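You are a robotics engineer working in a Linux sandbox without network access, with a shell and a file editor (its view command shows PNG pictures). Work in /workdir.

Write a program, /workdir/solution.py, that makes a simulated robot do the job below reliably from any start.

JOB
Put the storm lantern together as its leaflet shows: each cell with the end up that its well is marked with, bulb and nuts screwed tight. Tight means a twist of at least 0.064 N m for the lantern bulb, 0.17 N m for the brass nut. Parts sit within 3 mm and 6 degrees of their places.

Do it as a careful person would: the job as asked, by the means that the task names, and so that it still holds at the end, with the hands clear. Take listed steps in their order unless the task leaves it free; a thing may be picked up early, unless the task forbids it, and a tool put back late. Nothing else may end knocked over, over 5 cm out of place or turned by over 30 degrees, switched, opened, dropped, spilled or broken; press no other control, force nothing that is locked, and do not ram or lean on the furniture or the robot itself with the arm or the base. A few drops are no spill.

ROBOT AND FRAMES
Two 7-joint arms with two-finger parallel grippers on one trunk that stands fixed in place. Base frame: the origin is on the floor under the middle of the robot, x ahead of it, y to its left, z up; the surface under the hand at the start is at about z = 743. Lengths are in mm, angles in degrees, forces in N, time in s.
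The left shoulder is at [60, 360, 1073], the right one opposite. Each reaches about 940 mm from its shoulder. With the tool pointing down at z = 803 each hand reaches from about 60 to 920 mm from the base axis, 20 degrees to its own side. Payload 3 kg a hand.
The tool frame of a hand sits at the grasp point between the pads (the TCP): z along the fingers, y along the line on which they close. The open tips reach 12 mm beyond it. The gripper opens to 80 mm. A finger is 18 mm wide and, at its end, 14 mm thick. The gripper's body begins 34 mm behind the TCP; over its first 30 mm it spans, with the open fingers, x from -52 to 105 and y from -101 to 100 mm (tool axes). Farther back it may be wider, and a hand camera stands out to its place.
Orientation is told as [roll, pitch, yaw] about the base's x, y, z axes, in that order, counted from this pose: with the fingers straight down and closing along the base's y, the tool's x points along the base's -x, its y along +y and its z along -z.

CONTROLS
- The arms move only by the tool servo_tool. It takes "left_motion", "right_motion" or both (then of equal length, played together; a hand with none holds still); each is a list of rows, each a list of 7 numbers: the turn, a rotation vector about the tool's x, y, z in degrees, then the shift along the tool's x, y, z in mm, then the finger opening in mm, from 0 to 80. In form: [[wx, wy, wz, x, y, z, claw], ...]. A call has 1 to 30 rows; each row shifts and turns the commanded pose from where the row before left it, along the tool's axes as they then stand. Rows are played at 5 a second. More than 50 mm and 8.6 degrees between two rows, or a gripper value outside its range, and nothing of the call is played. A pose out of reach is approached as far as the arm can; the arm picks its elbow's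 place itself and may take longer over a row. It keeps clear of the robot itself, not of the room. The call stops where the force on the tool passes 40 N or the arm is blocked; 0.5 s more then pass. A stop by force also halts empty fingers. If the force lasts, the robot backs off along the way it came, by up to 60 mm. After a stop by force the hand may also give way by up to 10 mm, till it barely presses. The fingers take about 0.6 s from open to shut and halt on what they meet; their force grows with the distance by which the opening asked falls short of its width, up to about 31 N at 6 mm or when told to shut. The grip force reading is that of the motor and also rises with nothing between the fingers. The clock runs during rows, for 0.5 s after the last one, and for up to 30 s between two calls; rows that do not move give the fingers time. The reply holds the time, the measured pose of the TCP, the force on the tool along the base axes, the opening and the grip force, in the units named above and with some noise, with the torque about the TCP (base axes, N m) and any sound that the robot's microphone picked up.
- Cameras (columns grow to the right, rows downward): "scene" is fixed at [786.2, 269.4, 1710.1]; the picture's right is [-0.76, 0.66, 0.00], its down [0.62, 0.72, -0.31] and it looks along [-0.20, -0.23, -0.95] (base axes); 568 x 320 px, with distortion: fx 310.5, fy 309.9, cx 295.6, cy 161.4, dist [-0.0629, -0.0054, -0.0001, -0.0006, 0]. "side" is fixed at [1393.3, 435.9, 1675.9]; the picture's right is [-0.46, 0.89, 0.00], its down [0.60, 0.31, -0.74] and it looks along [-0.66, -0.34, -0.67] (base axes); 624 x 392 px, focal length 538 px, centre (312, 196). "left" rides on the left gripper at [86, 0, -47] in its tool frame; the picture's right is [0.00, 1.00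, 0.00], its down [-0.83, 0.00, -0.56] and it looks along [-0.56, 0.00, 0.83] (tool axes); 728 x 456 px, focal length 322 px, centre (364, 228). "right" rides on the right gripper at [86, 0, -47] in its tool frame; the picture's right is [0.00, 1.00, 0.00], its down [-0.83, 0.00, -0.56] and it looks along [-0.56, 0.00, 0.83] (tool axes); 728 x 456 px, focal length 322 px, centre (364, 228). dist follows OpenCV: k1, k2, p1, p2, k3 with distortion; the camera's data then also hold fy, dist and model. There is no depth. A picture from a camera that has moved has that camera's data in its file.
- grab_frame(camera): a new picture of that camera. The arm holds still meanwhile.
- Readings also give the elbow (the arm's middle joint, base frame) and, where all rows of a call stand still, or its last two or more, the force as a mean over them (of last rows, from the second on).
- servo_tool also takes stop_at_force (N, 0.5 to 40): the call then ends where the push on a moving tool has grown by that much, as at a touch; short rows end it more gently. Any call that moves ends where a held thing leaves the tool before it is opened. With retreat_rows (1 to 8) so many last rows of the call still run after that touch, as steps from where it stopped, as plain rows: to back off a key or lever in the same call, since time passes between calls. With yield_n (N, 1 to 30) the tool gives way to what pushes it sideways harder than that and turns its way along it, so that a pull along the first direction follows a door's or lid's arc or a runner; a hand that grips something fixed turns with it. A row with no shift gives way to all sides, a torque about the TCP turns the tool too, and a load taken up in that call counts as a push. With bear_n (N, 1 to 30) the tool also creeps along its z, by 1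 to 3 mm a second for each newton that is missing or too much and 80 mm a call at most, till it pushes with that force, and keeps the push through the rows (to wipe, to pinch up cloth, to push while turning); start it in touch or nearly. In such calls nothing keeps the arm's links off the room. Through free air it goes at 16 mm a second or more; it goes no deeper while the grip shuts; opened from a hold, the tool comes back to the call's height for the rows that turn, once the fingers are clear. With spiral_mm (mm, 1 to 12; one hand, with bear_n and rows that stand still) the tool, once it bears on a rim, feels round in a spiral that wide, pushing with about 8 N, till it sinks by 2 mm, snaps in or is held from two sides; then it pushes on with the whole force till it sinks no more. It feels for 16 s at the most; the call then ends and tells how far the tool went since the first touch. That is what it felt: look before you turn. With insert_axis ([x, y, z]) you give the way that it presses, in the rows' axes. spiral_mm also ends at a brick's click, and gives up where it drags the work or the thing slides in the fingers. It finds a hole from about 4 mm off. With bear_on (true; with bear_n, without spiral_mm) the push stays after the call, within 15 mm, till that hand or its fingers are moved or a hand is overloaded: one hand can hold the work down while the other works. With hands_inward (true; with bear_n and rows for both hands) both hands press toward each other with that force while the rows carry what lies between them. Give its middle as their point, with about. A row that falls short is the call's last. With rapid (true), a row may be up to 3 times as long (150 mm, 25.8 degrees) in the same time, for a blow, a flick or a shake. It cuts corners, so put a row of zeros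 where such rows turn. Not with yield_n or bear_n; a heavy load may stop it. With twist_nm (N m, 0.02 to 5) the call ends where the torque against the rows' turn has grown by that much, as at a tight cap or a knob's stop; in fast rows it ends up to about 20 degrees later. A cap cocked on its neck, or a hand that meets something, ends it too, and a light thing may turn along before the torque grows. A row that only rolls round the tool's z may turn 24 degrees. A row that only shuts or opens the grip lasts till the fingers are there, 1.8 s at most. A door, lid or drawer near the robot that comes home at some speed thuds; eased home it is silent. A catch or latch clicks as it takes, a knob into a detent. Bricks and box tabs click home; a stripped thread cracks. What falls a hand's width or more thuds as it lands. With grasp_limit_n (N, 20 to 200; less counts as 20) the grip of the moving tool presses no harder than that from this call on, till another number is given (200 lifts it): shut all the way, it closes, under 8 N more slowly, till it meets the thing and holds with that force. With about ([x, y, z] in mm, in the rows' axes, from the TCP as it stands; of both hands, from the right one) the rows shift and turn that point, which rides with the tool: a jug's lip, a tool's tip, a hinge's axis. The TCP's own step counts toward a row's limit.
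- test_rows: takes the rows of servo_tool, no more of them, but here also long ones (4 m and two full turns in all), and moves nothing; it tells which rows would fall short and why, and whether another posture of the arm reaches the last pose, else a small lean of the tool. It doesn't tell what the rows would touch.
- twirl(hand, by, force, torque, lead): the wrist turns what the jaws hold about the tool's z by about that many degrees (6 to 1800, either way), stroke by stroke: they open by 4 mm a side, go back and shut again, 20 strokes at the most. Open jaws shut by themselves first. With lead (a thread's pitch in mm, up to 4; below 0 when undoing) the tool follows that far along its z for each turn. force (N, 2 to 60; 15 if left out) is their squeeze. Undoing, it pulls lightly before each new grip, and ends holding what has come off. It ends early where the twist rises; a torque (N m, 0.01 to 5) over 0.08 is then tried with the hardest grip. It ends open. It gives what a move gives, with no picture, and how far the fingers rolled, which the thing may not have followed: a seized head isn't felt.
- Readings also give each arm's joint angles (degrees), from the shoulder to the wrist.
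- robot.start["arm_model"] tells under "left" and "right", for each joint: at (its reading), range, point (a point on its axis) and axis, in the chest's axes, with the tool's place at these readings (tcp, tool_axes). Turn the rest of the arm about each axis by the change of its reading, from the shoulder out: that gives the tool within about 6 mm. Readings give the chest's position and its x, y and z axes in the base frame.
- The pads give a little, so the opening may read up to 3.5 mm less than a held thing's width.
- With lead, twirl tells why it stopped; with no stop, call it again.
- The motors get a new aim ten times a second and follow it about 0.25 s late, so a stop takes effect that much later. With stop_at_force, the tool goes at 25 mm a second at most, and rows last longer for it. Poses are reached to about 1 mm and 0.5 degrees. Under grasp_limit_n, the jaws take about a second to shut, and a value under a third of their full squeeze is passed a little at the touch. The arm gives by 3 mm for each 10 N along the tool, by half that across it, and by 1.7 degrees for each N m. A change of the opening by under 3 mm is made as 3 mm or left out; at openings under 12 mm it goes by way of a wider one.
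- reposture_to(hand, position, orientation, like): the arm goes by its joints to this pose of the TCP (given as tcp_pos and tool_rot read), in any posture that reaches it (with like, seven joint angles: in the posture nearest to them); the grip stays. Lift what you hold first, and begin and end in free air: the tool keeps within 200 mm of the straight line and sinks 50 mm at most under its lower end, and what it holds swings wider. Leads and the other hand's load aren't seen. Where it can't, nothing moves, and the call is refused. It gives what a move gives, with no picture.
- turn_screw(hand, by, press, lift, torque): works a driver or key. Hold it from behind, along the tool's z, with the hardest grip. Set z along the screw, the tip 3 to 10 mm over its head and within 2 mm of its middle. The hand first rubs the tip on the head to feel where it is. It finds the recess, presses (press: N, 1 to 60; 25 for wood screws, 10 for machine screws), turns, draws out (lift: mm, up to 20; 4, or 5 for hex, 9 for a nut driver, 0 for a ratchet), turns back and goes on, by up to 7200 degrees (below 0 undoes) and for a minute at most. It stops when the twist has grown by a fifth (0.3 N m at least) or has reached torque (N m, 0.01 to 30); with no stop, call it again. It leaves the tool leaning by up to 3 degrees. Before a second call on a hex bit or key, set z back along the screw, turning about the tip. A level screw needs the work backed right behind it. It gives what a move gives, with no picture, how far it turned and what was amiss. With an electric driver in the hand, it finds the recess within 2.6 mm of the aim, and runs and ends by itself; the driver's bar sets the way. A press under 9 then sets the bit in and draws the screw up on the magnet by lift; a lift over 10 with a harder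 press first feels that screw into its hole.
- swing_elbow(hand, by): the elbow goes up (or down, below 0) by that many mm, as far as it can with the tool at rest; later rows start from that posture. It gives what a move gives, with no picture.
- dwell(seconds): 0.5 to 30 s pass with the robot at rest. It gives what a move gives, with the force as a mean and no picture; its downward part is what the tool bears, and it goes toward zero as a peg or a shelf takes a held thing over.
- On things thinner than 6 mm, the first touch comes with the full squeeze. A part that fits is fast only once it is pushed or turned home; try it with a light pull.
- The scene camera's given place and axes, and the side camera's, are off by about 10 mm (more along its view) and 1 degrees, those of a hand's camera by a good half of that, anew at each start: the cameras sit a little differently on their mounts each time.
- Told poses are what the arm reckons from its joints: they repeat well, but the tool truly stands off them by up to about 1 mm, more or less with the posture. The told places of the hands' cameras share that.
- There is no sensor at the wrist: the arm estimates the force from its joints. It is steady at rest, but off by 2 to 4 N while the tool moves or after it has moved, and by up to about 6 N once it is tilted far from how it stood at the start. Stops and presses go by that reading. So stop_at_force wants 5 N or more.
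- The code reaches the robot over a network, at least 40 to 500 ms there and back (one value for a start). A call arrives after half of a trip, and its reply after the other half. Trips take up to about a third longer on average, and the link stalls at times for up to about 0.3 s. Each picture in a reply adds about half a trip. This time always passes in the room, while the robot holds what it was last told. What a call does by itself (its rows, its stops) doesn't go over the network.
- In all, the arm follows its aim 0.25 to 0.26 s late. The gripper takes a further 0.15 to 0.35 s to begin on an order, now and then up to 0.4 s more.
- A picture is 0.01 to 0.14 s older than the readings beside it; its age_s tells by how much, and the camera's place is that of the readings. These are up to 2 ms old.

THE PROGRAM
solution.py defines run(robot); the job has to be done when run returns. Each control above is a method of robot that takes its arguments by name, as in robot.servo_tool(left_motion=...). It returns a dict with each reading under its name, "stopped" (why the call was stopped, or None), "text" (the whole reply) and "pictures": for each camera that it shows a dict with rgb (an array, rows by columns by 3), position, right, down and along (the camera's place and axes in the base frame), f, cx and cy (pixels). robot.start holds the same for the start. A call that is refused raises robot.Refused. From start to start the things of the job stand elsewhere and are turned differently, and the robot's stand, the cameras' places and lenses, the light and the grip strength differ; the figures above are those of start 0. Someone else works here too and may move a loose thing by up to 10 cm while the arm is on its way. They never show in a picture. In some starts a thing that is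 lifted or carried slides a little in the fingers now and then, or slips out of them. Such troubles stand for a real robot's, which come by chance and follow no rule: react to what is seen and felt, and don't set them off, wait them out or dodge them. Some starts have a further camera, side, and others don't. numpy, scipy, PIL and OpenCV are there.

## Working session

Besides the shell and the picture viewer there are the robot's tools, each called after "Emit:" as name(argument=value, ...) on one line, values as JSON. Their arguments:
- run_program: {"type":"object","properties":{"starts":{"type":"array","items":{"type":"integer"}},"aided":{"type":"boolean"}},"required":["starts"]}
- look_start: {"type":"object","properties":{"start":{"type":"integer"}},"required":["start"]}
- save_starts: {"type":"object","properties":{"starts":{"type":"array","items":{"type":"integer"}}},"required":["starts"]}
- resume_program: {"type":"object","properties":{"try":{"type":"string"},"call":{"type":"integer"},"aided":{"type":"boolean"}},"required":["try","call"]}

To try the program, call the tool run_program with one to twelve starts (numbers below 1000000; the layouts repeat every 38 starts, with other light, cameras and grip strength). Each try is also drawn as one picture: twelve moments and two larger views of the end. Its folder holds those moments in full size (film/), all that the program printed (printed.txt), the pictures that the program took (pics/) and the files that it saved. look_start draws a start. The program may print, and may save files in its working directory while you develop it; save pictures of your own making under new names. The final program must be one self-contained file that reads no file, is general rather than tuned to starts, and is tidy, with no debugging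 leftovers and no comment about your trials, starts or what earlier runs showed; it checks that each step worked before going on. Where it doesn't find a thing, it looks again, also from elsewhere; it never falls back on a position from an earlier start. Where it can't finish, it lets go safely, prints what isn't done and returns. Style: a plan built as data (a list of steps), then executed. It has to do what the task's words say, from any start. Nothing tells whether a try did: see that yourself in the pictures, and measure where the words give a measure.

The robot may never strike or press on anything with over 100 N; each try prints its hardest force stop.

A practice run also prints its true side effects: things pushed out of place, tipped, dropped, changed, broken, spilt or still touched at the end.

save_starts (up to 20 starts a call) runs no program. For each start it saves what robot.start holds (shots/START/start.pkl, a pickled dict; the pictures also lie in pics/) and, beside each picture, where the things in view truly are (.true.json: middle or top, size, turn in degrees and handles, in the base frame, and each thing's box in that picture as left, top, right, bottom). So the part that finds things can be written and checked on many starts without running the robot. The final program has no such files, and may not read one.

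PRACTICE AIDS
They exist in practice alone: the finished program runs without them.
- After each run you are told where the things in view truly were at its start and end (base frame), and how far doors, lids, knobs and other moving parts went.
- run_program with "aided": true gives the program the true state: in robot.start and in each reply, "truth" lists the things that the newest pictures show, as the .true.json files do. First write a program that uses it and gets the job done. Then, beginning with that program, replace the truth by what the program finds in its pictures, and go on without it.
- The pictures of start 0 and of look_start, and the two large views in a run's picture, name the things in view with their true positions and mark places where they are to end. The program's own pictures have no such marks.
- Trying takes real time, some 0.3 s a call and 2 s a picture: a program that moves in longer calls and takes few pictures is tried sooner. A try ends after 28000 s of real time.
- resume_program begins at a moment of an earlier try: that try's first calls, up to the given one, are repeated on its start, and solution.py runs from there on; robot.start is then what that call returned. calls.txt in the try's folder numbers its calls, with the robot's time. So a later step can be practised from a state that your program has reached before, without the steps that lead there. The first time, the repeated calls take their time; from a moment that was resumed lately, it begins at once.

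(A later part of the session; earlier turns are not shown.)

```bash
cd /workdir/runs; grep -B14 -A1 "put_in:1616" 022_start12/printed.txt | cut -c1-130; echo; for s in 12 2 5; do grep -B6 "it sank and bears again, or is held from two sides; the commanded pose is now the measured one \[\]" 022_start$s/printed.txt | cut -c1-120; grep "^stopped in row 3" 022_start$s/printed.txt | cut -c120-; done; grep -h " down 34" 022_start*/printed.txt | awk '{print $(NF-3),$(NF-4)}' | tr '\n' ';' | sed 's/None//g;s/\[//g' | cut -c1-900; echo; grep -h " press " 022_start*/printed.txt | grep -v STEP | awk '{printf "%s ",$4}'; echo; grep -h "inspect" 022_start*/printed.txt | awk '{printf "%s/%s/%s ",$5,$6,$7}'
```

```text
247 #43 regard cell [-0.07 -0.04  0.05] [ 0.04 -0.1   0.01] 0.83
254 #44 pass [ 0.02 -0.    1.  ] [ 1.36 -0.06  0.7 ] 0.74
255 #45 pass [0.01 0.   1.  ] [ 0.05 -0.   -0.49] 0.7
259 #45 closed cell 32.2 30.3 [ 0.  -2.4 -0.9]
262 #46 regard cell [ 0.58 -0.18 -0.22] [ 0.02  0.09 -0.01] 0.74
272 #47 lantern [ 0.54 -0.14  0.23] [594.6 -104.2 743.3|t0.1 y100.6] 0.84 4
275 #48 regard cell [ 0.2   0.22 -0.05] [-0.1  -0.16  0.04] 0.66
275 #48 lantern [-0.15 -0.05 -0.21] [594.7 -104.3 743.1|t0.0 y100.7] 0.78 4
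277 #49 regard cell [ 2.15  0.09 -1.9 ] [ 0.24 -2.61  0.03] 0.79
277 #49 lantern [ 0.05 -0.25  0.04] [594.9 -104.2 743.1|t0.2 y100.8] 0.76 4
281 #49 down 34 None 34.74 [-3.2 -0.2  0.4]
282 #49 down 10 stopped in row 4 (right hand): 28.81 [-1.3 -0.3 -1.1]
287 #49 down 6 None 9.28 [-5.6  0.5  3.9]
Trouble as I put in a cell with its minus end up: the cell sticks 9 mm above its seat.
287 #49 TROUBLE put_in:1616 < attempt:1759
294 #50 lantern [-2.22  1.42  0.37] [593.9 -106.7 743.5|t0.1 y103.2] 0.84 11

294 #50 lantern [-2.22  1.42  0.37] [593.9 -106.7 743.5|t0.1 y103.2] 0.84 11
297 #51 regard cell [0.03 0.09 0.1 ] [0.12 2.16 0.08] 0.76
297 #51 lantern [-0.03 -0.09 -0.44] [594.0 -106.7 743.0|t0.1 y103.4] 0.77 4
298 #52 regard cell [ 0.47 -0.08 -0.24] [-0.04 -0.19 -0.06] 0.81
298 #52 lantern [-0.07 -0.14  0.06] [594.2 -106.7 743.1|t0.1 y103.4] 0.76 4
302 #52 down 34 stopped in row 7 (right hand): 40.83 [-0.8  0.4 -0.1]
302 #52 CALL 184 servo_tool stopped in row 3 (right hand): it sank and bears again, or is held from two sides; the comma
ed one 2.02 [ -0.8  -0.5 -38.8]
242 #42 lantern [-0.61 -0.86  0.09] [499.5 -62.9 743.2|t0.0 y163.3] 0.85 4
244 #43 regard cell [ 0.36  0.16 -0.31] [-0.05 -0.2   0.04] 0.73
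244 #43 lantern [ 0.16 -0.27 -0.12] [499.5 -62.6 743.0|t0.2 y163.5] 0.83 4
245 #44 regard cell [ 0.63 -0.09 -0.46] [-0.23 -0.39 -0.06] 0.73
245 #44 lantern [0.05 0.05 0.07] [499.4 -62.6 743.1|t0.2 y163.6] 0.82 4
248 #44 down 34 stopped in row 7 (right hand): 40.04 [ 1.4 -0.8 -1. ]
248 #44 CALL 154 servo_tool stopped in row 3 (right hand): it sank and bears again, or is held from two sides; the comma
ed one 1.01 [ -0.7  -0.7 -39. ]
165 #31 lantern [-0.74  0.52  0.15] [611.6 -51.8 742.6|t0.1 y3.8] 0.81 4
166 #32 regard cell [ 1.37 -0.01  0.73] [ 0.06 -0.52  0.01] 0.65
166 #32 lantern [ 0.31  0.03 -0.37] [611.9 -51.8 742.2|t0.0 y3.7] 0.83 4
168 #33 regard cell [ 0.11  0.12 -0.12] [0.17 0.02 0.05] 0.68
168 #33 lantern [-0.14  0.01  0.16] [611.8 -51.8 742.4|t0.1 y3.7] 0.82 4
171 #33 down 34 stopped in row 6 (left hand):  41.32 [1.  1.9 0.5]
171 #33 CALL 100 servo_tool stopped in row 3 (left hand): it sank and bears again, or is held from two sides; the comman
d one 0.7 [ -0.8   0.7 -40.6]
2. ;34.25 ;34.01 ; 34.12;33.8 ; 34.3;37.33 hand):;0. ;34.59 ;34.1 ;34.7 ; 33.58; 38.49;1.4 ; 32.95;34.74 ;40.83 hand):;34.13 ; 33.94;1.4 ; 37.86; 34.82;34.1 ;39.49 hand):; 38.49; 34.33;34.56 ;34.12 ; 33.6;33.74 ;41.32 hand):;0.7 33.76; 38.1; 33.91; 33.54; 38.62; 34.33;33.51 ;34.17 ;33.68 ; 33.8;34.14 ;34.72 ;-1.1 37.19;34.13 ;

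0.76 0.89 -0.21 -0.16 -0.16 -0.11 -0.43 -0.08 0.03 in 0.97 0.7 -0.45 0.03 0.62 0.38 -0.06 in 1.03 0.91 -0.14 -0.32 1.07 0.9 0.19 0.26 0.93 1.27 0.1 -0.45 0.81 0.49 -0.95 0.25 0.19 0.32 -0.46 -0.37 0.38 0.99 -0.78 -0.48 0.82 0.43 -0.1 0.08 
0.94/-0.12/0.95 0.89/0.66/1.0 0.68/1.18/0.67 0.69/1.48/0.67 0.91/0.08/0.95 0.91/0.61/0.84 0.62/0.19/0.67 0.7/-0.11/0.67 0.89/0.55/1.0 0.89/1.25/0.94 0.91/0.29/1.0 0.69/0.73/0.5 0.7/0.81/0.83 0.92/-0.05/0.94 0.89/0.41/0.94 0.69/-1.12/0.5 0.94/0.56/0.94 0.93/-0.06/1.0 0.72/-0.84/0.67 0.67/0.75/0.67 0.92/0.02/1.0 0.94/1.0/0.83 0.62/-0.0/0.33 0.7/0.73/0.67 0.95/1.19/1.0 0.91/0.91/1.0 0.55/-0.56/0.5 0.73/-0.14/1.0 0.89/0.19/1.0 0.89/0.31/0.89 0.67/0.44/0.83 0.69/0.71/0.67 0.93/-0.08/0.74 0.92/-0.06/0.95 0.71/0.34/0.5 0.66/-0.05/1.0 0.93/0.76/1.0 0.88/0.05/1.0 0.58/0.96/0.5 0.7/1.44/0.5 0.9/1.52/0.94 0.9/0.11/1.0 0.68/1.57/0.67 0.69/0.43/0.5 
```

```bash
cd /workdir/dev; ls -la; wc -l p*.py; cat build.sh
```

```text
total 216
drwxr-xr-x 2 agent agent  4096 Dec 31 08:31 .
drwxr-xr-x 8 agent agent  4096 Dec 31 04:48 ..
-rw-r--r-- 1 agent agent  2292 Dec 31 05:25 L.py
-rw-r--r-- 1 agent agent  2021 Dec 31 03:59 ba.py
-rwxr-xr-x 1 agent agent   260 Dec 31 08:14 build.sh
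-rw-r--r-- 1 agent agent  7066 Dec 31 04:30 cal.pkl
-rw-r--r-- 1 agent agent  1968 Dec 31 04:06 collect.py
-rw-r--r-- 1 agent agent  3556 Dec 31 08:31 dbg.py
-rw-r--r-- 1 agent agent    11 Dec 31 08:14 deep.py
-rw-r--r-- 1 agent agent  2413 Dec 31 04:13 dims.py
-rw-r--r-- 1 agent agent   369 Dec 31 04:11 ds.py
-rw-r--r-- 1 agent agent   617 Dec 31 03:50 e1.py
-rw-r--r-- 1 agent agent  1386 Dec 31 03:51 e2.py
-rw-r--r-- 1 agent agent   846 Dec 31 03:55 e3.py
-rw-r--r-- 1 agent agent  2068 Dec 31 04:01 e4.py
-rw-r--r-- 1 agent agent  2335 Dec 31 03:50 lib0.py
-rw-r--r-- 1 agent agent  2011 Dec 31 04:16 makes.py
-rw-r--r-- 1 agent agent   733 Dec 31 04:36 mock.py
-rw-r--r-- 1 agent agent   388 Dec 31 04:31 p0_head.py
-rw-r--r-- 1 agent agent  1963 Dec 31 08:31 p1_geom.py
-rw-r--r-- 1 agent agent  8451 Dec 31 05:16 p2_find.py
-rw-r--r-- 1 agent agent  6449 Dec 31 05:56 p2_parts.py
-rw-r--r-- 1 agent agent  5710 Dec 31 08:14 p2_shapes.py
-rw-r--r-- 1 agent agent  5993 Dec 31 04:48 p2_view.py
-rw-r--r-- 1 agent agent 10642 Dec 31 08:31 p3_arm.py
-rw-r--r-- 1 agent agent 11059 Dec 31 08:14 p4_bench.py
-rw-r--r-- 1 agent agent 13761 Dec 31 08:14 p5_plan.py
-rw-r--r-- 1 agent agent  7650 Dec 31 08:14 p6_hands.py
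-rw-r--r-- 1 agent agent 12178 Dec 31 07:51 p7_job.py
-rw-r--r-- 1 agent agent  1127 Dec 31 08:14 p8_run.py
-rw-r--r-- 1 agent agent   565 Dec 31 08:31 res.py
-rw-r--r-- 1 agent agent   413 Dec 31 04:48 t1.py
-rw-r--r-- 1 agent agent   481 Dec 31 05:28 t2.py
-rw-r--r-- 1 agent agent  1210 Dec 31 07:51 t3.py
-rw-r--r-- 1 agent agent   562 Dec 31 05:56 t4.py
-rw-r--r-- 1 agent agent   398 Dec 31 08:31 t5.py
-rw-r--r-- 1 agent agent   897 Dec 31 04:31 t_survey.py
-rw-r--r-- 1 agent agent  1462 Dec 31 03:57 view.py
   12 p0_head.py
   76 p1_geom.py
  155 p2_find.py
  145 p2_parts.py
  110 p2_shapes.py
  122 p2_view.py
  228 p3_arm.py
  227 p4_bench.py
  251 p5_plan.py
  167 p6_hands.py
  252 p7_job.py
   31 p8_run.py
 1776 total
#!/bin/bash
# build.sh tailfile -> solution.py
cd /workdir/dev
cat p0_head.py p1_geom.py p2_shapes.py p2_parts.py p2_view.py p2_find.py p3_arm.py p4_bench.py p5_plan.py p6_hands.py p7_job.py p8_run.py "$@" > ../solution.py
python3 -m py_compile ../solution.py
```

```bash
cd /workdir/dev; cat p0_head.py p1_geom.py p2_shapes.py p2_parts.py
```

```text
"""Assemble the storm lantern as its leaflet shows.

Lengths are in mm and angles in degrees. A pose is a 4 x 4 matrix; a part's own frame
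lies in the middle of its underside, with z up and x along the line of the rods.
"""
from dataclasses import dataclass, field

import cv2
import numpy as np
from scipy.spatial import ConvexHull, cKDTree
from scipy.spatial.transform import Rotation


# ---------------------------------------------------------------- geometry

X, Y, Z = np.eye(3)
inverse = np.linalg.inv


def unit(v):
    v = np.asarray(v, float)
    return v / np.maximum(np.linalg.norm(v, axis=-1, keepdims=True), 1e-9)


def shift(*offset):
    pose = np.eye(4)
    pose[:3, 3] = np.hstack(offset)
    return pose


def turn(rotation_vector):
    pose = np.eye(4)
    pose[:3, :3] = cv2.Rodrigues(np.radians(np.asarray(rotation_vector, float)))[0]
    return pose


def apply(pose, points):
    return np.asarray(points, float) @ pose[:3, :3].T + pose[:3, 3]


def turn_between(a, b):
    """Rotation vector, in the axes of a, that turns a into b."""
    return Rotation.from_matrix(a[:3, :3].T @ b[:3, :3]).as_rotvec(degrees=True)


def distance(a, b):
    return float(np.linalg.norm(a[:3, 3] - b[:3, 3]))


def bearing(v):
    return float(np.degrees(np.arctan2(v[1], v[0])))


def heading(angle):
    return np.array([np.cos(np.radians(angle)), np.sin(np.radians(angle)), 0.0])


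def angle_between(u, v):
    return float(np.degrees(np.arccos(np.clip(unit(u) @ unit(v), -1, 1))))


def wrap(angle, period=360):
    return (angle + period / 2) % period - period / 2


def moved(pose, offset):
    """The pose shifted along the base axes."""
    return shift(offset) @ pose


def at_height(pose, z):
    return moved(pose, (z - pose[2, 3]) * Z)


def upright(pose, z):
    """The pose, stood level at a height."""
    return shift(pose[:2, 3], z) @ turn(bearing(pose[:3, 0]) * Z)


def spun_like(pose, like):
    """The pose, spun about its own z so that its y axis comes as near as it can to that of `like`."""
    return pose @ turn((bearing(like[:3, 1] @ pose[:3, :3]) - 90) * Z)


def downward(yaw, lean=0.0, toward=None):
    """Tool pointing down with its camera facing `yaw`; the fingers lean to `toward`."""
    axis = -heading((yaw if toward is None else toward) + 90)
    return turn(lean * axis) @ turn(yaw * Z) @ turn(180 * Y)

# ---------------------------------------------------------------- shapes

RAY_STEPS = np.r_[1, 2, 3.5, 6, 9:170:4]


class Body:
    """A profile of (radius, height), bottom up, swept round an upright axis or a rectangle.

    `sharp` lists the profile's corners that show as lines; the rest show only as an outline.
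    """

    def __init__(self, profile, sharp=(), at=(0, 0), core=(0, 0), hollow=False, outlined=True):
        self.profile = np.array(profile, float)
        self.at, self.core = np.array(at, float), np.array(core, float)
        self.hollow, self.outlined = hollow, outlined and not hollow
        rings = [self.ring(*corner) for corner in self.profile]
        self.points = np.concatenate([points for points, _ in rings])
        self.outward = np.concatenate([outward for _, outward in rings])
        self.corner = np.concatenate([np.full(len(points), k) for k, (points, _) in enumerate(rings)])
        self.sharp = np.isin(self.corner, sharp)

    def ring(self, radius, height, spacing=2.0):
        points, outward = [], []
        count = max(3, int(radius * np.pi / 2 / spacing))
        for quarter, signs in enumerate(((1, 1), (-1, 1), (-1, -1), (1, -1))):
            middle = np.r_[self.at + self.core * signs, height]
            arc = [heading(90 * (quarter + (k + 0.5) / count)) for k in range(count)]
            side, ahead = heading(90 * quarter + 90), heading(90 * quarter + 180)
            flat = np.arange(spacing / 2, 2 * self.core[quarter % 2], spacing)
            points += [middle + radius * way for way in arc] + [middle + radius * side + s * ahead for s in flat]
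            outward += arc + [side] * len(flat)
        return np.array(points), np.array(outward)

    def skin(self):
        """Points all over the top and the sides."""
        line = np.vstack([(0, self.profile[-1, 1]), self.profile[::-1]])
        rings = [self.ring(*corner)[0] for a, b in zip(line, line[1:])
                 for corner in np.linspace(b, a, int(np.linalg.norm(a - b) / 4) + 2)]
        xs, ys = np.meshgrid(*[np.arange(-half, half + 1, 4) for half in self.core])
        top = np.c_[xs.ravel(), ys.ravel(), np.zeros(xs.size)] + np.r_[self.at, self.profile[-1, 1]]
        return np.concatenate(rings + [top])

    def edges(self, eye):
        """Points and directions of the lines that the body would show from `eye`."""
        keep = self.sharp
        walls = []
        if self.outlined:
            rise = np.diff(np.vstack([self.profile[0] - (1, 0), self.profile, self.profile[-1] - (1, 0)]), axis=0)
            ray = eye - self.points
            level = np.einsum('ij,ij->i', ray, self.outward)
            below, above = (rise[k, 1] * level - rise[k, 0] * ray[:, 2] > 0 for k in (self.corner, self.corner + 1))
            keep = keep | (below != above)
            walls = [] if self.core.any() else self.walls(eye)
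        lines = [(self.points[keep], np.cross(Z, self.outward[keep]))] + walls
        return np.concatenate([p for p, _ in lines]), np.concatenate([t for _, t in lines])

    def walls(self, eye, spacing=2.0):
        lines, away = [], eye[:2] - self.at
        for (r0, z0), (r1, z1) in zip(self.profile, self.profile[1:]):
            cosine = (r0 - (r1 - r0) / max(z1 - z0, 1e-6) * (z0 - eye[2])) / max(np.hypot(*away), 1e-6)
            if z1 > z0 and abs(cosine) < 0.98:
                for sign in (1, -1):
                    way = heading(bearing(away) + sign * np.degrees(np.arccos(cosine)))
                    a, b = np.r_[self.at, z0] + r0 * way, np.r_[self.at, z1] + r1 * way
                    count = max(1, int(np.linalg.norm(b - a) / spacing))
                    share = (np.arange(count)[:, None] + 0.5) / count
                    lines.append((a + share * (b - a), np.tile(unit(b - a), (count, 1))))
        return lines

    def contains(self, points, margin):
        flat = np.maximum(np.abs(points[..., :2] - self.at) - self.core, 0)
        radius = np.interp(points[..., 2], self.profile[:, 1], self.profile[:, 0])
        return ((np.hypot(flat[..., 0], flat[..., 1]) < radius - margin)
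                & (points[..., 2] > self.profile[0, 1] + margin) & (points[..., 2] < self.profile[-1, 1] - margin))


class Shape:
    """The look of a part: its bodies less its hollows."""

    def __init__(self, *bodies, clear=False):
        self.bodies, self.clear = bodies, clear
        skin = np.concatenate([body.skin() for body in bodies if not body.hollow])
        skin = skin[~self.contains(skin, 0.5)]
        for body in bodies:
            skin = skin[~body.contains(skin, -0.1)] if body.hollow else skin
        self.cloud = skin[np.unique((skin / 3).round(), axis=0, return_index=True)[1]]
        self.low, self.high = skin.min(axis=0), skin.max(axis=0)
        self.height = self.high[2]

    def contains(self, points, margin=0.15):
        inside = np.zeros(points.shape[:-1], bool)
        for body in self.bodies:
            inside = inside & ~body.contains(points, -margin) if body.hollow else inside | body.contains(points, margin)
        return inside

    def hides(self, points, eye, margin=0.15):
        if self.clear or not len(points):
            return np.zeros(len(points), bool)
        rays = points[:, None] + unit(eye - points)[:, None] * RAY_STEPS[:, None]
        hit = ((rays > self.low) & (rays < self.high)).all(axis=2)
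        hit[hit] = self.contains(rays[hit], margin)
        return hit.any(axis=1)

    def edges(self, eye):
        lines = [body.edges(eye) for body in self.bodies]
        points, tangents = np.concatenate([p for p, _ in lines]), np.concatenate([t for _, t in lines])
        seen = ~self.hides(points, eye)
        return points[seen], tangents[seen]


def ears(bottom, top):
    return [body for side in (1, -1) for body in (
        Body([(7.5, bottom), (7.5, top)], sharp=[1], at=(side * 53.5, 0), core=(10, 1.4)),
        Body([(3.3, bottom), (3.3, top)], sharp=[1], at=(side * ROD_X, 0), hollow=True))]


TABLE = 743.0
ROD_X, ROD_TOP, WELL_XY, DECK = 62.0, 172.0, 23.0, 48.0
CORNERS = ((1, 1), (-1, 1), (-1, -1), (1, -1))
BASE = Shape(
    Body([(18.3, 1), (18.3, DECK)], sharp=[1], core=(31.6, 31.6)),
    *[Body([(16.95, 8), (16.95, DECK)], sharp=[1], at=np.multiply(c, WELL_XY), hollow=True) for c in CORNERS],
    *[Body([(2.8, 23), (2.8, 150), (2.95, 151), (2.95, 170.4), (2, ROD_TOP)], sharp=[4], at=(x, 0))
      for x in (ROD_X, -ROD_X)],
    *[Body([(1, 0), (1, 20)], at=(x, 0), core=(9, 8), outlined=False) for x in (60, -60)])
LID = Shape(
    Body([(18.3, 0), (18.3, 25.4)], sharp=[1], core=(31.5, 31.5)), *ears(0, 7.7),
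    Body([(25.2, 25.4), (25.2, 29.5)], sharp=[0]), Body([(23.7, 25.4), (23.7, 29.5)], sharp=[0, 1], hollow=True),
    Body([(13.1, 25.4), (13.1, 43.9)], sharp=[0, 1]), Body([(7.2, 30), (7.2, 43.9)], sharp=[1], hollow=True))
HOOD = Shape(
    Body([(49.9, 6), (49.9, 11), (15, 24)]), *ears(6.5, 10.7),
    Body([(4, 24), (4, 54)], core=(14, 0.1), outlined=False))
CELL = Shape(Body([(13.6, 0), (15.6, 0.01), (16.2, 0.6), (16.2, 41.2), (16.2, 59.4), (15.6, 60), (12.9, 60.01)],
                  sharp=[0, 3, 6]))
CONE = Shape(
    Body([(21.4, 0), (22, 4.4), (22, 8.6), (16.4, 17.2)], sharp=[3]),
    Body([(13.4, 0.8), (13.4, 17.2)], sharp=[0, 1], hollow=True))
GLOBE = Shape(
    Body([(29.25, 0), (29.25, 76)], sharp=[1]), Body([(26.8, 0), (26.8, 76)], sharp=[0, 1], hollow=True), clear=True)
BULB = Shape(Body([(6.6, 0), (6.6, 12), (10.8, 12.01), (15.1, 16.2), (15.1, 42.2), (12.1, 51), (6.2, 56.1), (1, 57.5)],
                  sharp=[0, 1, 2]))
NUT = Shape(
    Body([(7.7, 0), (7.7, 6.2), (12.1, 6.21), (12.1, 15), (11.2, 16.1)]),
    Body([(2.8, 0), (2.8, 16.1)], sharp=[1], hollow=True))
STAND = Shape(Body([(12, 0), (12, 16)], sharp=[1]), Body([(7.5, 0), (7.5, 16)], sharp=[1], hollow=True))


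# Colour tests take the logarithms of red : green, blue : green, and green : the green of the table nearby.

def green(red, blue, light):
    return red < -0.13


def yellow(red, blue, light):
    return (blue < -0.42) & (red > -0.05) & (light > -1)


def navy(red, blue, light):
    return (blue > -0.05) & (red < 0.03)


def white(red, blue, light):
    return (light > 0.1) & (np.abs(red) < 0.15) & (blue > -0.22)


def shade(red, blue, light):
    return (light < -0.3) & (red > -0.15)


def plain(red, blue, light):
    return (np.abs(light) < 0.45) & (red > -0.15) & (blue > -0.45)


def circle(radius, height):
    return np.array([radius * heading(angle) + height * Z for angle in range(0, 360, 30)])


def hold_at(height, pitch, roll=0.0, twist=0.0):
    """A part's pose in the tool frame: gripped at a height on its axis, the tool pitched away from that axis."""
    return inverse(shift(0, 0, height) @ turn(roll * Z) @ turn((180 + pitch) * Y) @ turn(twist * Z))


def holds(width, *grips, rolls=range(0, 360, 15), twist=0):
    """(hold, width between the pads) for each (height, pitch) and each roll about the part's axis."""
    return [(hold_at(height, signed, roll, twist), width)
            for height, pitch in grips for roll in rolls for signed in sorted({pitch, -pitch % 360})]


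@dataclass(eq=False)
class Kind:
    """What a sort of part looks like, how it may rest, and where it can be gripped."""
    name: str
    shape: Shape
    count: int
    colours: list
    holds: list
    tilts: tuple = (0,)         # of its axis at rest on the table; the usual one first
    round: bool = True
    tippy: bool = False
    least_score: float = 0.45

    def resting(self, tilt):
        """Its pose on a table at the origin."""
        pose = turn(tilt * Y) @ shift(0, 0, -self.shape.height / 2)
        return moved(pose, -apply(pose, self.shape.cloud)[:, 2].min() * Z)


KINDS = {kind.name: kind for kind in (
    Kind('base', BASE, 1, [(green, circle(46, DECK + 0.1))],
         holds(36, (DECK - 2, 0), rolls=(45, 135, 225, 315)), round=False),
    Kind('battery lid', LID, 1, [(green, circle(40, 25.5)), (white, circle(10, 44))],
         holds(26.2, (43.3, 0), (45, 15), (46, 30), (46, 42), rolls=range(0, 360, 5)), round=False),
    Kind('hood', HOOD, 1, [(green, circle(40, 15))],
         holds(8, (48, 0), (48, 15), (48, 30), (48, 42), rolls=(0, 180))
         + holds(36, (42, 15), (42, 30), (42, 42), rolls=(90, 270)), round=False),
    Kind('globe', GLOBE, 1, [],
         holds(58.5, (68, 0), (66, 15), (64, 30), (62, 42), (20, 90), (8, 180)), tilts=(0, 90), least_score=0.3),
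    Kind('cell', CELL, 4, [(yellow, circle(14.5, 60.1)), (yellow, circle(16.3, 45)), (navy, circle(16.3, 22))],
         holds(32.4, (55, 0), (52, 15), (50, 30), (49, 42), (47, 55), (44, 90), (16, 90), (5, 180))
         + holds(61, (30.5, 90), twist=90), tilts=(0, 90, 180), tippy=True),
    Kind('bulb', BULB, 1, [(white, circle(15.2, 35)), (white, circle(12.3, 51))],
         holds(30.2, (47, 0), (21, 90), (21, 105), (21, 120), (21, 75))
         + holds(57.5, (28.7, 90), twist=90) + holds(57.5, (28.7, 90), twist=-90), tilts=(90,), tippy=True),
    Kind('reflector cone', CONE, 1, [(shade, circle(7, 1)), (plain, circle(19.5, 13))],
         holds(44, (13.5, 0), (15, 15), (16, 30), (16, 42), (3, 180)), tilts=(0, 180), least_score=0.35),
    Kind('brass nut', NUT, 2, [(yellow, circle(7.5, 16.2)), (yellow, circle(12.2, 11))],
         holds(24.2, (18, 0), (16, 15), (16, 30), (16, 42), (11, 90), (4, 180)), tilts=(0, 40, 75, 180), tippy=True),
    Kind('bulb stand', STAND, 1, [(white, circle(9.8, 16.1)), (shade, circle(3, 8))], holds=[], least_score=0.62))}


@dataclass(eq=False)
class Part:
    kind: Kind
    pose: np.ndarray
    placed: bool = False
    score: float = 0.0          # how well the last pictures showed it

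    @property
    def thing(self):
        return self.kind.shape, self.pose

    @property
    def cloud(self):
        return apply(self.pose, self.kind.shape.cloud)

    @property
    def middle(self):
        return apply(self.pose, (0, 0, min(self.kind.shape.height, 76) / 2))

    def overlaps(self, other):
        if np.linalg.norm(self.middle - other.middle) > 160:
            return False
        gaps = cKDTree(other.cloud[:, :2]).query(self.cloud[::3, :2])[0]
        return np.mean(gaps < 3) > 0.3
```

```bash
cd /workdir/dev; cat p2_view.py p2_find.py
```

```text
# ---------------------------------------------------------------- pictures

CAMERA = np.array([85.7, 0.0, -47.0])


def nudge(change):
    """Small change of a pose, given as a turn and a shift."""
    return shift(change[3:]) @ turn(change[:3])


class View:
    """A picture from a hand camera."""

    def __init__(self, arm, picture):
        self.arm, self.tool, self.width = arm, arm.tool, arm.width
        self.told = shift(apply(arm.tool, CAMERA))
        self.told[:3, :3] = Rotation.from_matrix(np.array([picture[k] for k in ('right', 'down', 'along')]).T).as_matrix()
        self.focal, self.centre = picture['f'], np.array([picture['cx'], picture['cy']]) - 0.5
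        self.image = cv2.GaussianBlur(np.asarray(picture['rgb'], np.float32), (0, 0), 0.6)
        self.blockers = []
        self.mask_fingers()

    def mask_fingers(self):
        self.free = np.zeros(self.image.shape[:2], np.uint8)
        self.free[4:-4, 4:-4] = 1
        for box in finger_boxes(self.width):
            outline = self.project(apply(self.tool, box_corners(box, 1.0)))
            cv2.fillConvexPoly(self.free, cv2.convexHull(outline.round().astype(np.int32)), 0)

    @property
    def camera(self):
        return self.told @ nudge(self.arm.mount_error)

    def project(self, points, camera=None):
        local = apply(inverse(self.camera if camera is None else camera), points)
        return self.centre + self.focal * local[..., :2] / np.maximum(local[..., 2:], 1)

    def sample(self, pixels):
        grid = pixels.reshape(len(pixels), -1, 2).astype(np.float32)
        return cv2.remap(self.image, grid, None, cv2.INTER_CUBIC, borderMode=cv2.BORDER_REPLICATE).reshape(*pixels.shape[:-1], 3)

    def shows(self, points, others=()):
        """Which of the points are in the picture, behind neither the fingers nor other things."""
        columns, rows = np.clip(self.project(points).round(), 0, np.array(self.free.shape[::-1]) - 1).astype(int).T
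        seen, eye = self.free[rows, columns] > 0, self.camera[:3, 3]
        for shape, pose in [*others, *self.blockers]:
            back = inverse(pose)
            seen[seen] = ~shape.hides(apply(back, points[seen]), apply(back, eye))
        return seen

    def match(self, things, reach, others=()):
        """Seek the lines of (shape, pose) pairs within `reach` pixels of where they should show."""
        points, tangents = [], []
        for k, (shape, pose) in enumerate(things):
            own, ways = shape.edges(apply(inverse(pose), self.camera[:3, 3]))
            seen = self.shows(apply(pose, own), [*things[:k], *things[k + 1:], *others])
            points.append(apply(pose, own[seen]))
            tangents.append(ways[seen] @ pose[:3, :3].T)
        points, tangents = np.concatenate(points), np.concatenate(tangents)
        if not len(points):
            return Match(self, points, np.zeros((0, 2)), np.zeros((0, 2)), np.zeros(0))
        pixels = self.project(points)
        along = unit(self.project(points + 0.3 * tangents) - pixels)
        normals = along[:, ::-1] * (1, -1)
        offsets = np.arange(-reach - 1, reach + 1.01, 0.5)
        lines = pixels[:, None] + offsets[:, None] * normals[:, None]
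        colours = sum(self.sample(lines + k * along[:, None]) for k in (-1.2, 0, 1.2)) / 3
        slope = np.linalg.norm(colours[:, 2:] - colours[:, :-2], axis=2)
        before, middle, after = slope[:, :-2], slope[:, 1:-1], slope[:, 2:]
        offsets = offsets[2:-2]
        worth = np.where((middle >= before) & (middle > after), middle / (middle + 12), 0)
        best = np.argmax(worth * np.exp(-0.5 * (offsets / (0.8 * reach)) ** 2), axis=1)
        a, b, c, strength = (values[np.arange(len(best)), best] for values in (before, middle, after, worth))
        found = offsets[best] + 0.25 * np.clip((a - c) / np.minimum(a - 2 * b + c, -1e-6), -1, 1)
        return Match(self, points, normals, pixels + found[:, None] * normals, np.clip(strength * 1.6 - 0.2, 0, 1))


@dataclass
class Match:
    """Points in the room, with the lines in a picture that they should lie on."""
    view: View
    points: np.ndarray
    normals: np.ndarray
    pixels: np.ndarray
    strength: np.ndarray

    def misses(self, motion, camera=None):
        return np.einsum('ij,ij->i', self.view.project(apply(motion, self.points), camera) - self.pixels, self.normals)


def solve(misses, strength, start, spread, scale):
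    """Robust least squares; each unknown is expected within its `spread` of zero."""
    values, free = np.array(start, float), np.flatnonzero(spread)
    for _ in range(4):
        now = misses(values)
        slopes = np.array([misses(values + 0.01 * np.eye(len(values))[k]) - now for k in free]).T / 0.01
        weighted = slopes.T * (strength / (1 + (now / scale) ** 2) ** 2)
        prior = 1 / np.asarray(spread, float)[free] ** 2
        values[free] -= np.linalg.solve(weighted @ slopes + np.diag(prior), weighted @ now + prior * values[free])
    return values


def fit(things, views, pivot, spread, others=(), reach=6):
    """The motion that lays the things' lines onto the pictures, and the share of the lines found.

    `spread` tells how far they may turn about, and shift along, the axes of `pivot`.
    """
    def motion(values):
        return pivot @ nudge(values) @ inverse(pivot)

    def misses(values):
        return np.concatenate([match.misses(motion(values) @ inverse(tried)) for match in matches])
    change = np.zeros(6)
    for within in [r for r in (24, 16, 11, 8, 6, 4, 3, 2) if r <= reach]:
        tried = motion(change)
        matches = [view.match([(shape, tried @ pose) for shape, pose in things], within, others) for view in views]
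        strength = np.concatenate([match.strength for match in matches])
        if len(strength) < 15:
            return np.eye(4), 0.0
        change = solve(misses, strength, change, spread, within / 2.5)
    return motion(change), float(np.mean(np.minimum(2 * strength, 1) * np.exp(-misses(change) ** 2)))


# ---------------------------------------------------------------- finding things

class Survey:
    """Pictures laid onto level planes over a square of the table."""
    GRID = 2.0

    def __init__(self, views, middle, half):
        self.views, self.corner = views, np.array(middle[:2], float) - half
        self.size = int(2 * half / self.GRID) + 1
        self.levels = {}

    def lines_at(self, height):
        """How strongly, and at which doubled angle, the pictures show a line at each grid point."""
        if height not in self.levels:
            total, count = np.zeros((2, self.size, self.size), np.float32), 0
            ys, xs = np.mgrid[:self.size, :self.size].astype(np.float32) * self.GRID
            for view in self.views:
                plane = inverse(view.camera) @ shift(self.corner, height)
                local = plane[:3][:, [0, 1, 3]] * (self.GRID, self.GRID, 1)
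                lens = np.array([[view.focal, 0, view.centre[0]], [0, view.focal, view.centre[1]], [0, 0, 1]])
                flat, free = (cv2.warpPerspective(image, lens @ local, xs.shape, flags=cv2.INTER_LINEAR | cv2.WARP_INVERSE_MAP)
                              for image in (view.image, view.free))
                eye = (view.camera[:3, 3] - np.r_[self.corner, height]).astype(np.float32)
                steepness = eye[2] ** 2 / ((xs - eye[0]) ** 2 + (ys - eye[1]) ** 2 + eye[2] ** 2)
                ahead = plane[2, 0] * xs + plane[2, 1] * ys + plane[2, 3] > 0
                weight = cv2.erode(free, np.ones((3, 3))) * ahead * np.clip(steepness * 2 - 0.6, 0, 1).astype(np.float32)
                dx, dy = (cv2.Sobel(flat, -1, *order, scale=1 / 8) for order in ((1, 0), (0, 1)))
                xx, yy, xy = (np.einsum('ijk,ijk->ij', a, b) for a, b in ((dx, dx), (dy, dy), (dx, dy)))
                total += np.array([xx - yy, 2 * xy]) * (weight / (xx + yy + 6))
                count = count + weight
            self.levels[height] = total / (count + 0.25)
        return self.levels[height]

    def candidates(self, shape, rest, yaws, number):
        """The likeliest poses of a shape that lies on the table as `rest` says."""
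        points, tangents = shape.edges(apply(inverse(rest), (3, 2, 3000)))
        points, tangents = apply(rest, points), tangents @ rest[:3, :3].T
        low = (np.abs(tangents[:, 2]) < 0.5) & (points[:, 2] < 110)
        points, tangents = points[low], tangents[low]
        heights = (points[:, 2] / 4).round() * 4
        half = int(np.hypot(points[:, 0], points[:, 1]).max() / self.GRID) + 2
        scores = []
        for yaw in yaws:
            columns, rows = (apply(turn(yaw * Z), points)[:, :2] / self.GRID + half).round().astype(int).T
            angles = 2 * (np.arctan2(tangents[:, 1], tangents[:, 0]) + np.radians(yaw + 90))
            score = 0
            for height in np.unique(heights):
                here = heights == height
                for lines, part in zip(self.lines_at(TABLE + height), (np.cos(angles), np.sin(angles))):
                    kernel = np.zeros((2 * half + 1,) * 2, np.float32)
                    np.add.at(kernel, (rows[here], columns[here]), part[here] / len(points))
                    score = score + cv2.filter2D(lines, -1, kernel, borderType=cv2.BORDER_CONSTANT)
            scores.append(score)
        scores = np.array(scores)
        best = scores.max(axis=0)
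        rows, columns = np.nonzero((best == cv2.dilate(best, np.ones((9, 9)))) & (best > 0.08))
        order = np.argsort(-best[rows, columns])[:number]
        return [shift(self.corner + self.GRID * np.array([columns[k], rows[k]]), TABLE)
                @ turn(yaws[scores[:, rows[k], columns[k]].argmax()] * Z) @ rest for k in order]

    def find(self, kind, tilts, number, known):
        """Parts of a kind that rest at one of the tilts and are none of the known ones, the surest first."""
        found = []
        for tilt in tilts:
            yaws = np.arange(0, 180, 6) if not kind.round else np.arange(0, 360, 12) if tilt % 180 else [0]
            for pose in self.candidates(kind.shape, kind.resting(tilt), yaws, number + 4 + len(known)):
                part = Part(kind, pose)
                if not any(part.overlaps(other) for other in known):
                    found += [part] if rate(part, self.views, known) > kind.least_score else []
        parts = []
        for part in sorted(found, key=lambda part: -part.score):
            if not any(part.overlaps(other) for other in [*known, *parts]):
                parts.append(part)
        return parts[:number]


def best_views(views, part, others):
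    """The nearest pictures of the part, all from the same camera."""
    probes = part.cloud[::max(1, len(part.cloud) // 40)]

    def worth(view):
        ray = view.camera[:3, 3] - part.middle
        return view.shows(probes, others).mean() ** 2 * ray[2] / (ray @ ray)
    ranked = sorted(((worth(view), view) for view in views), key=lambda pair: -pair[0])
    top, first = ranked[0]
    return [view for value, view in ranked if view.arm is first.arm and value >= top / 2][:3]


def rate(part, views, known):
    """Fit a part that rests on the table to the pictures; returns how sure it is that it is there."""
    others = [other.thing for other in known if np.linalg.norm(other.middle - part.middle) < 250]
    views = best_views(views, part, others)
    tilt = 6 if part.kind.tippy else 0.2
    motion, score = fit([part.thing], views, shift(part.middle), (tilt, tilt, 6, 4, 4, 1), others)
    part.pose = spun_like(motion @ part.pose, part.pose) if part.kind.round else motion @ part.pose
    part.score = score * min(1.0, 0.3 + 1.4 * colour_share(part, views, others))
    return part.score


def colour_share(part, views, others):
    """Share of the part's telltale spots that show in the colour they should have."""
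    hits = []
    for view in views:
        round_it = np.array([np.r_[part.middle[:2], TABLE] + 50 * heading(a) for a in range(0, 360, 20)])
        ground = np.median(view.sample(view.project(round_it))[:, 1]) + 3
        for test, spots in part.kind.colours:
            spots = apply(part.pose, spots)
            spots = spots[view.shows(spots, [part.thing, *others])]
            if len(spots):
                red, green, blue = np.log(np.maximum(view.sample(view.project(spots)), 0) + 3).T
                hits += list(test(red - green, blue - green, green - np.log(ground)))
    return float(np.mean(hits)) if hits else 1.0


def sight_base(view, middle, half, yaws):
    """The base as one picture shows it, allowing for a camera that sits askew; None if it is not there."""
    survey, best, least = Survey([view], middle, half), None, 0.6
    for lift in (0, 12, -12, 24, -24):
        for guess in survey.candidates(BASE, shift(0, 0, lift), yaws, 2):
            for pose in (guess, guess @ turn(90 * Z)):
                motion, score = fit([(BASE, pose)], [view], view.camera, (0.7, 0.7, 2, 6, 6, 10), reach=8)
                if score > least and colour_share(Part(KINDS['base'], motion @ pose), [view], ()) > 0.3:
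                    best, least = motion @ pose, score
        if least > 0.7:
            break
    return best


def calibrate(arm, base, views):
    """Work out from pictures of the base how the camera truly sits on its mount.

    Returns the base's pose as this arm reckons it, and the share of the base's lines that agree.
    """
    def misses(values):
        pose, error = base @ nudge(values[:6]), nudge(values[6:])
        return np.concatenate([match.misses(pose @ inverse(seen), match.view.told @ error) for seen, match in sights])
    sights = []
    for view in views:
        seen = sight_base(view, base[:3, 3], 100, bearing(base[:3, 0]) + np.array([-3, 0, 3]))
        if seen is not None:
            seen = seen if seen[:3, 0] @ base[:3, 0] > 0 else seen @ turn(180 * Z)
            if angle_between(seen[:3, 0], base[:3, 0]) < 10:
                sights.append((seen, view.match([(BASE, seen)], 2)))
    if len(sights) < 4:
        return base, 0.0
    strength = np.concatenate([match.strength for _, match in sights])
    values = np.zeros(12)
    for scale in (100, 10, 3, 1, 0.8):
        values = solve(misses, strength, values, (0.05, 0.05, 10, 20, 20, 2, 1, 1, 1, 6, 6, 10), scale)
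    arm.mount_error = values[6:]
    for view in views:
        view.mask_fingers()
    return base @ nudge(values[:6]), float(np.mean(np.abs(misses(values))[strength > 0.3] < 1))
```

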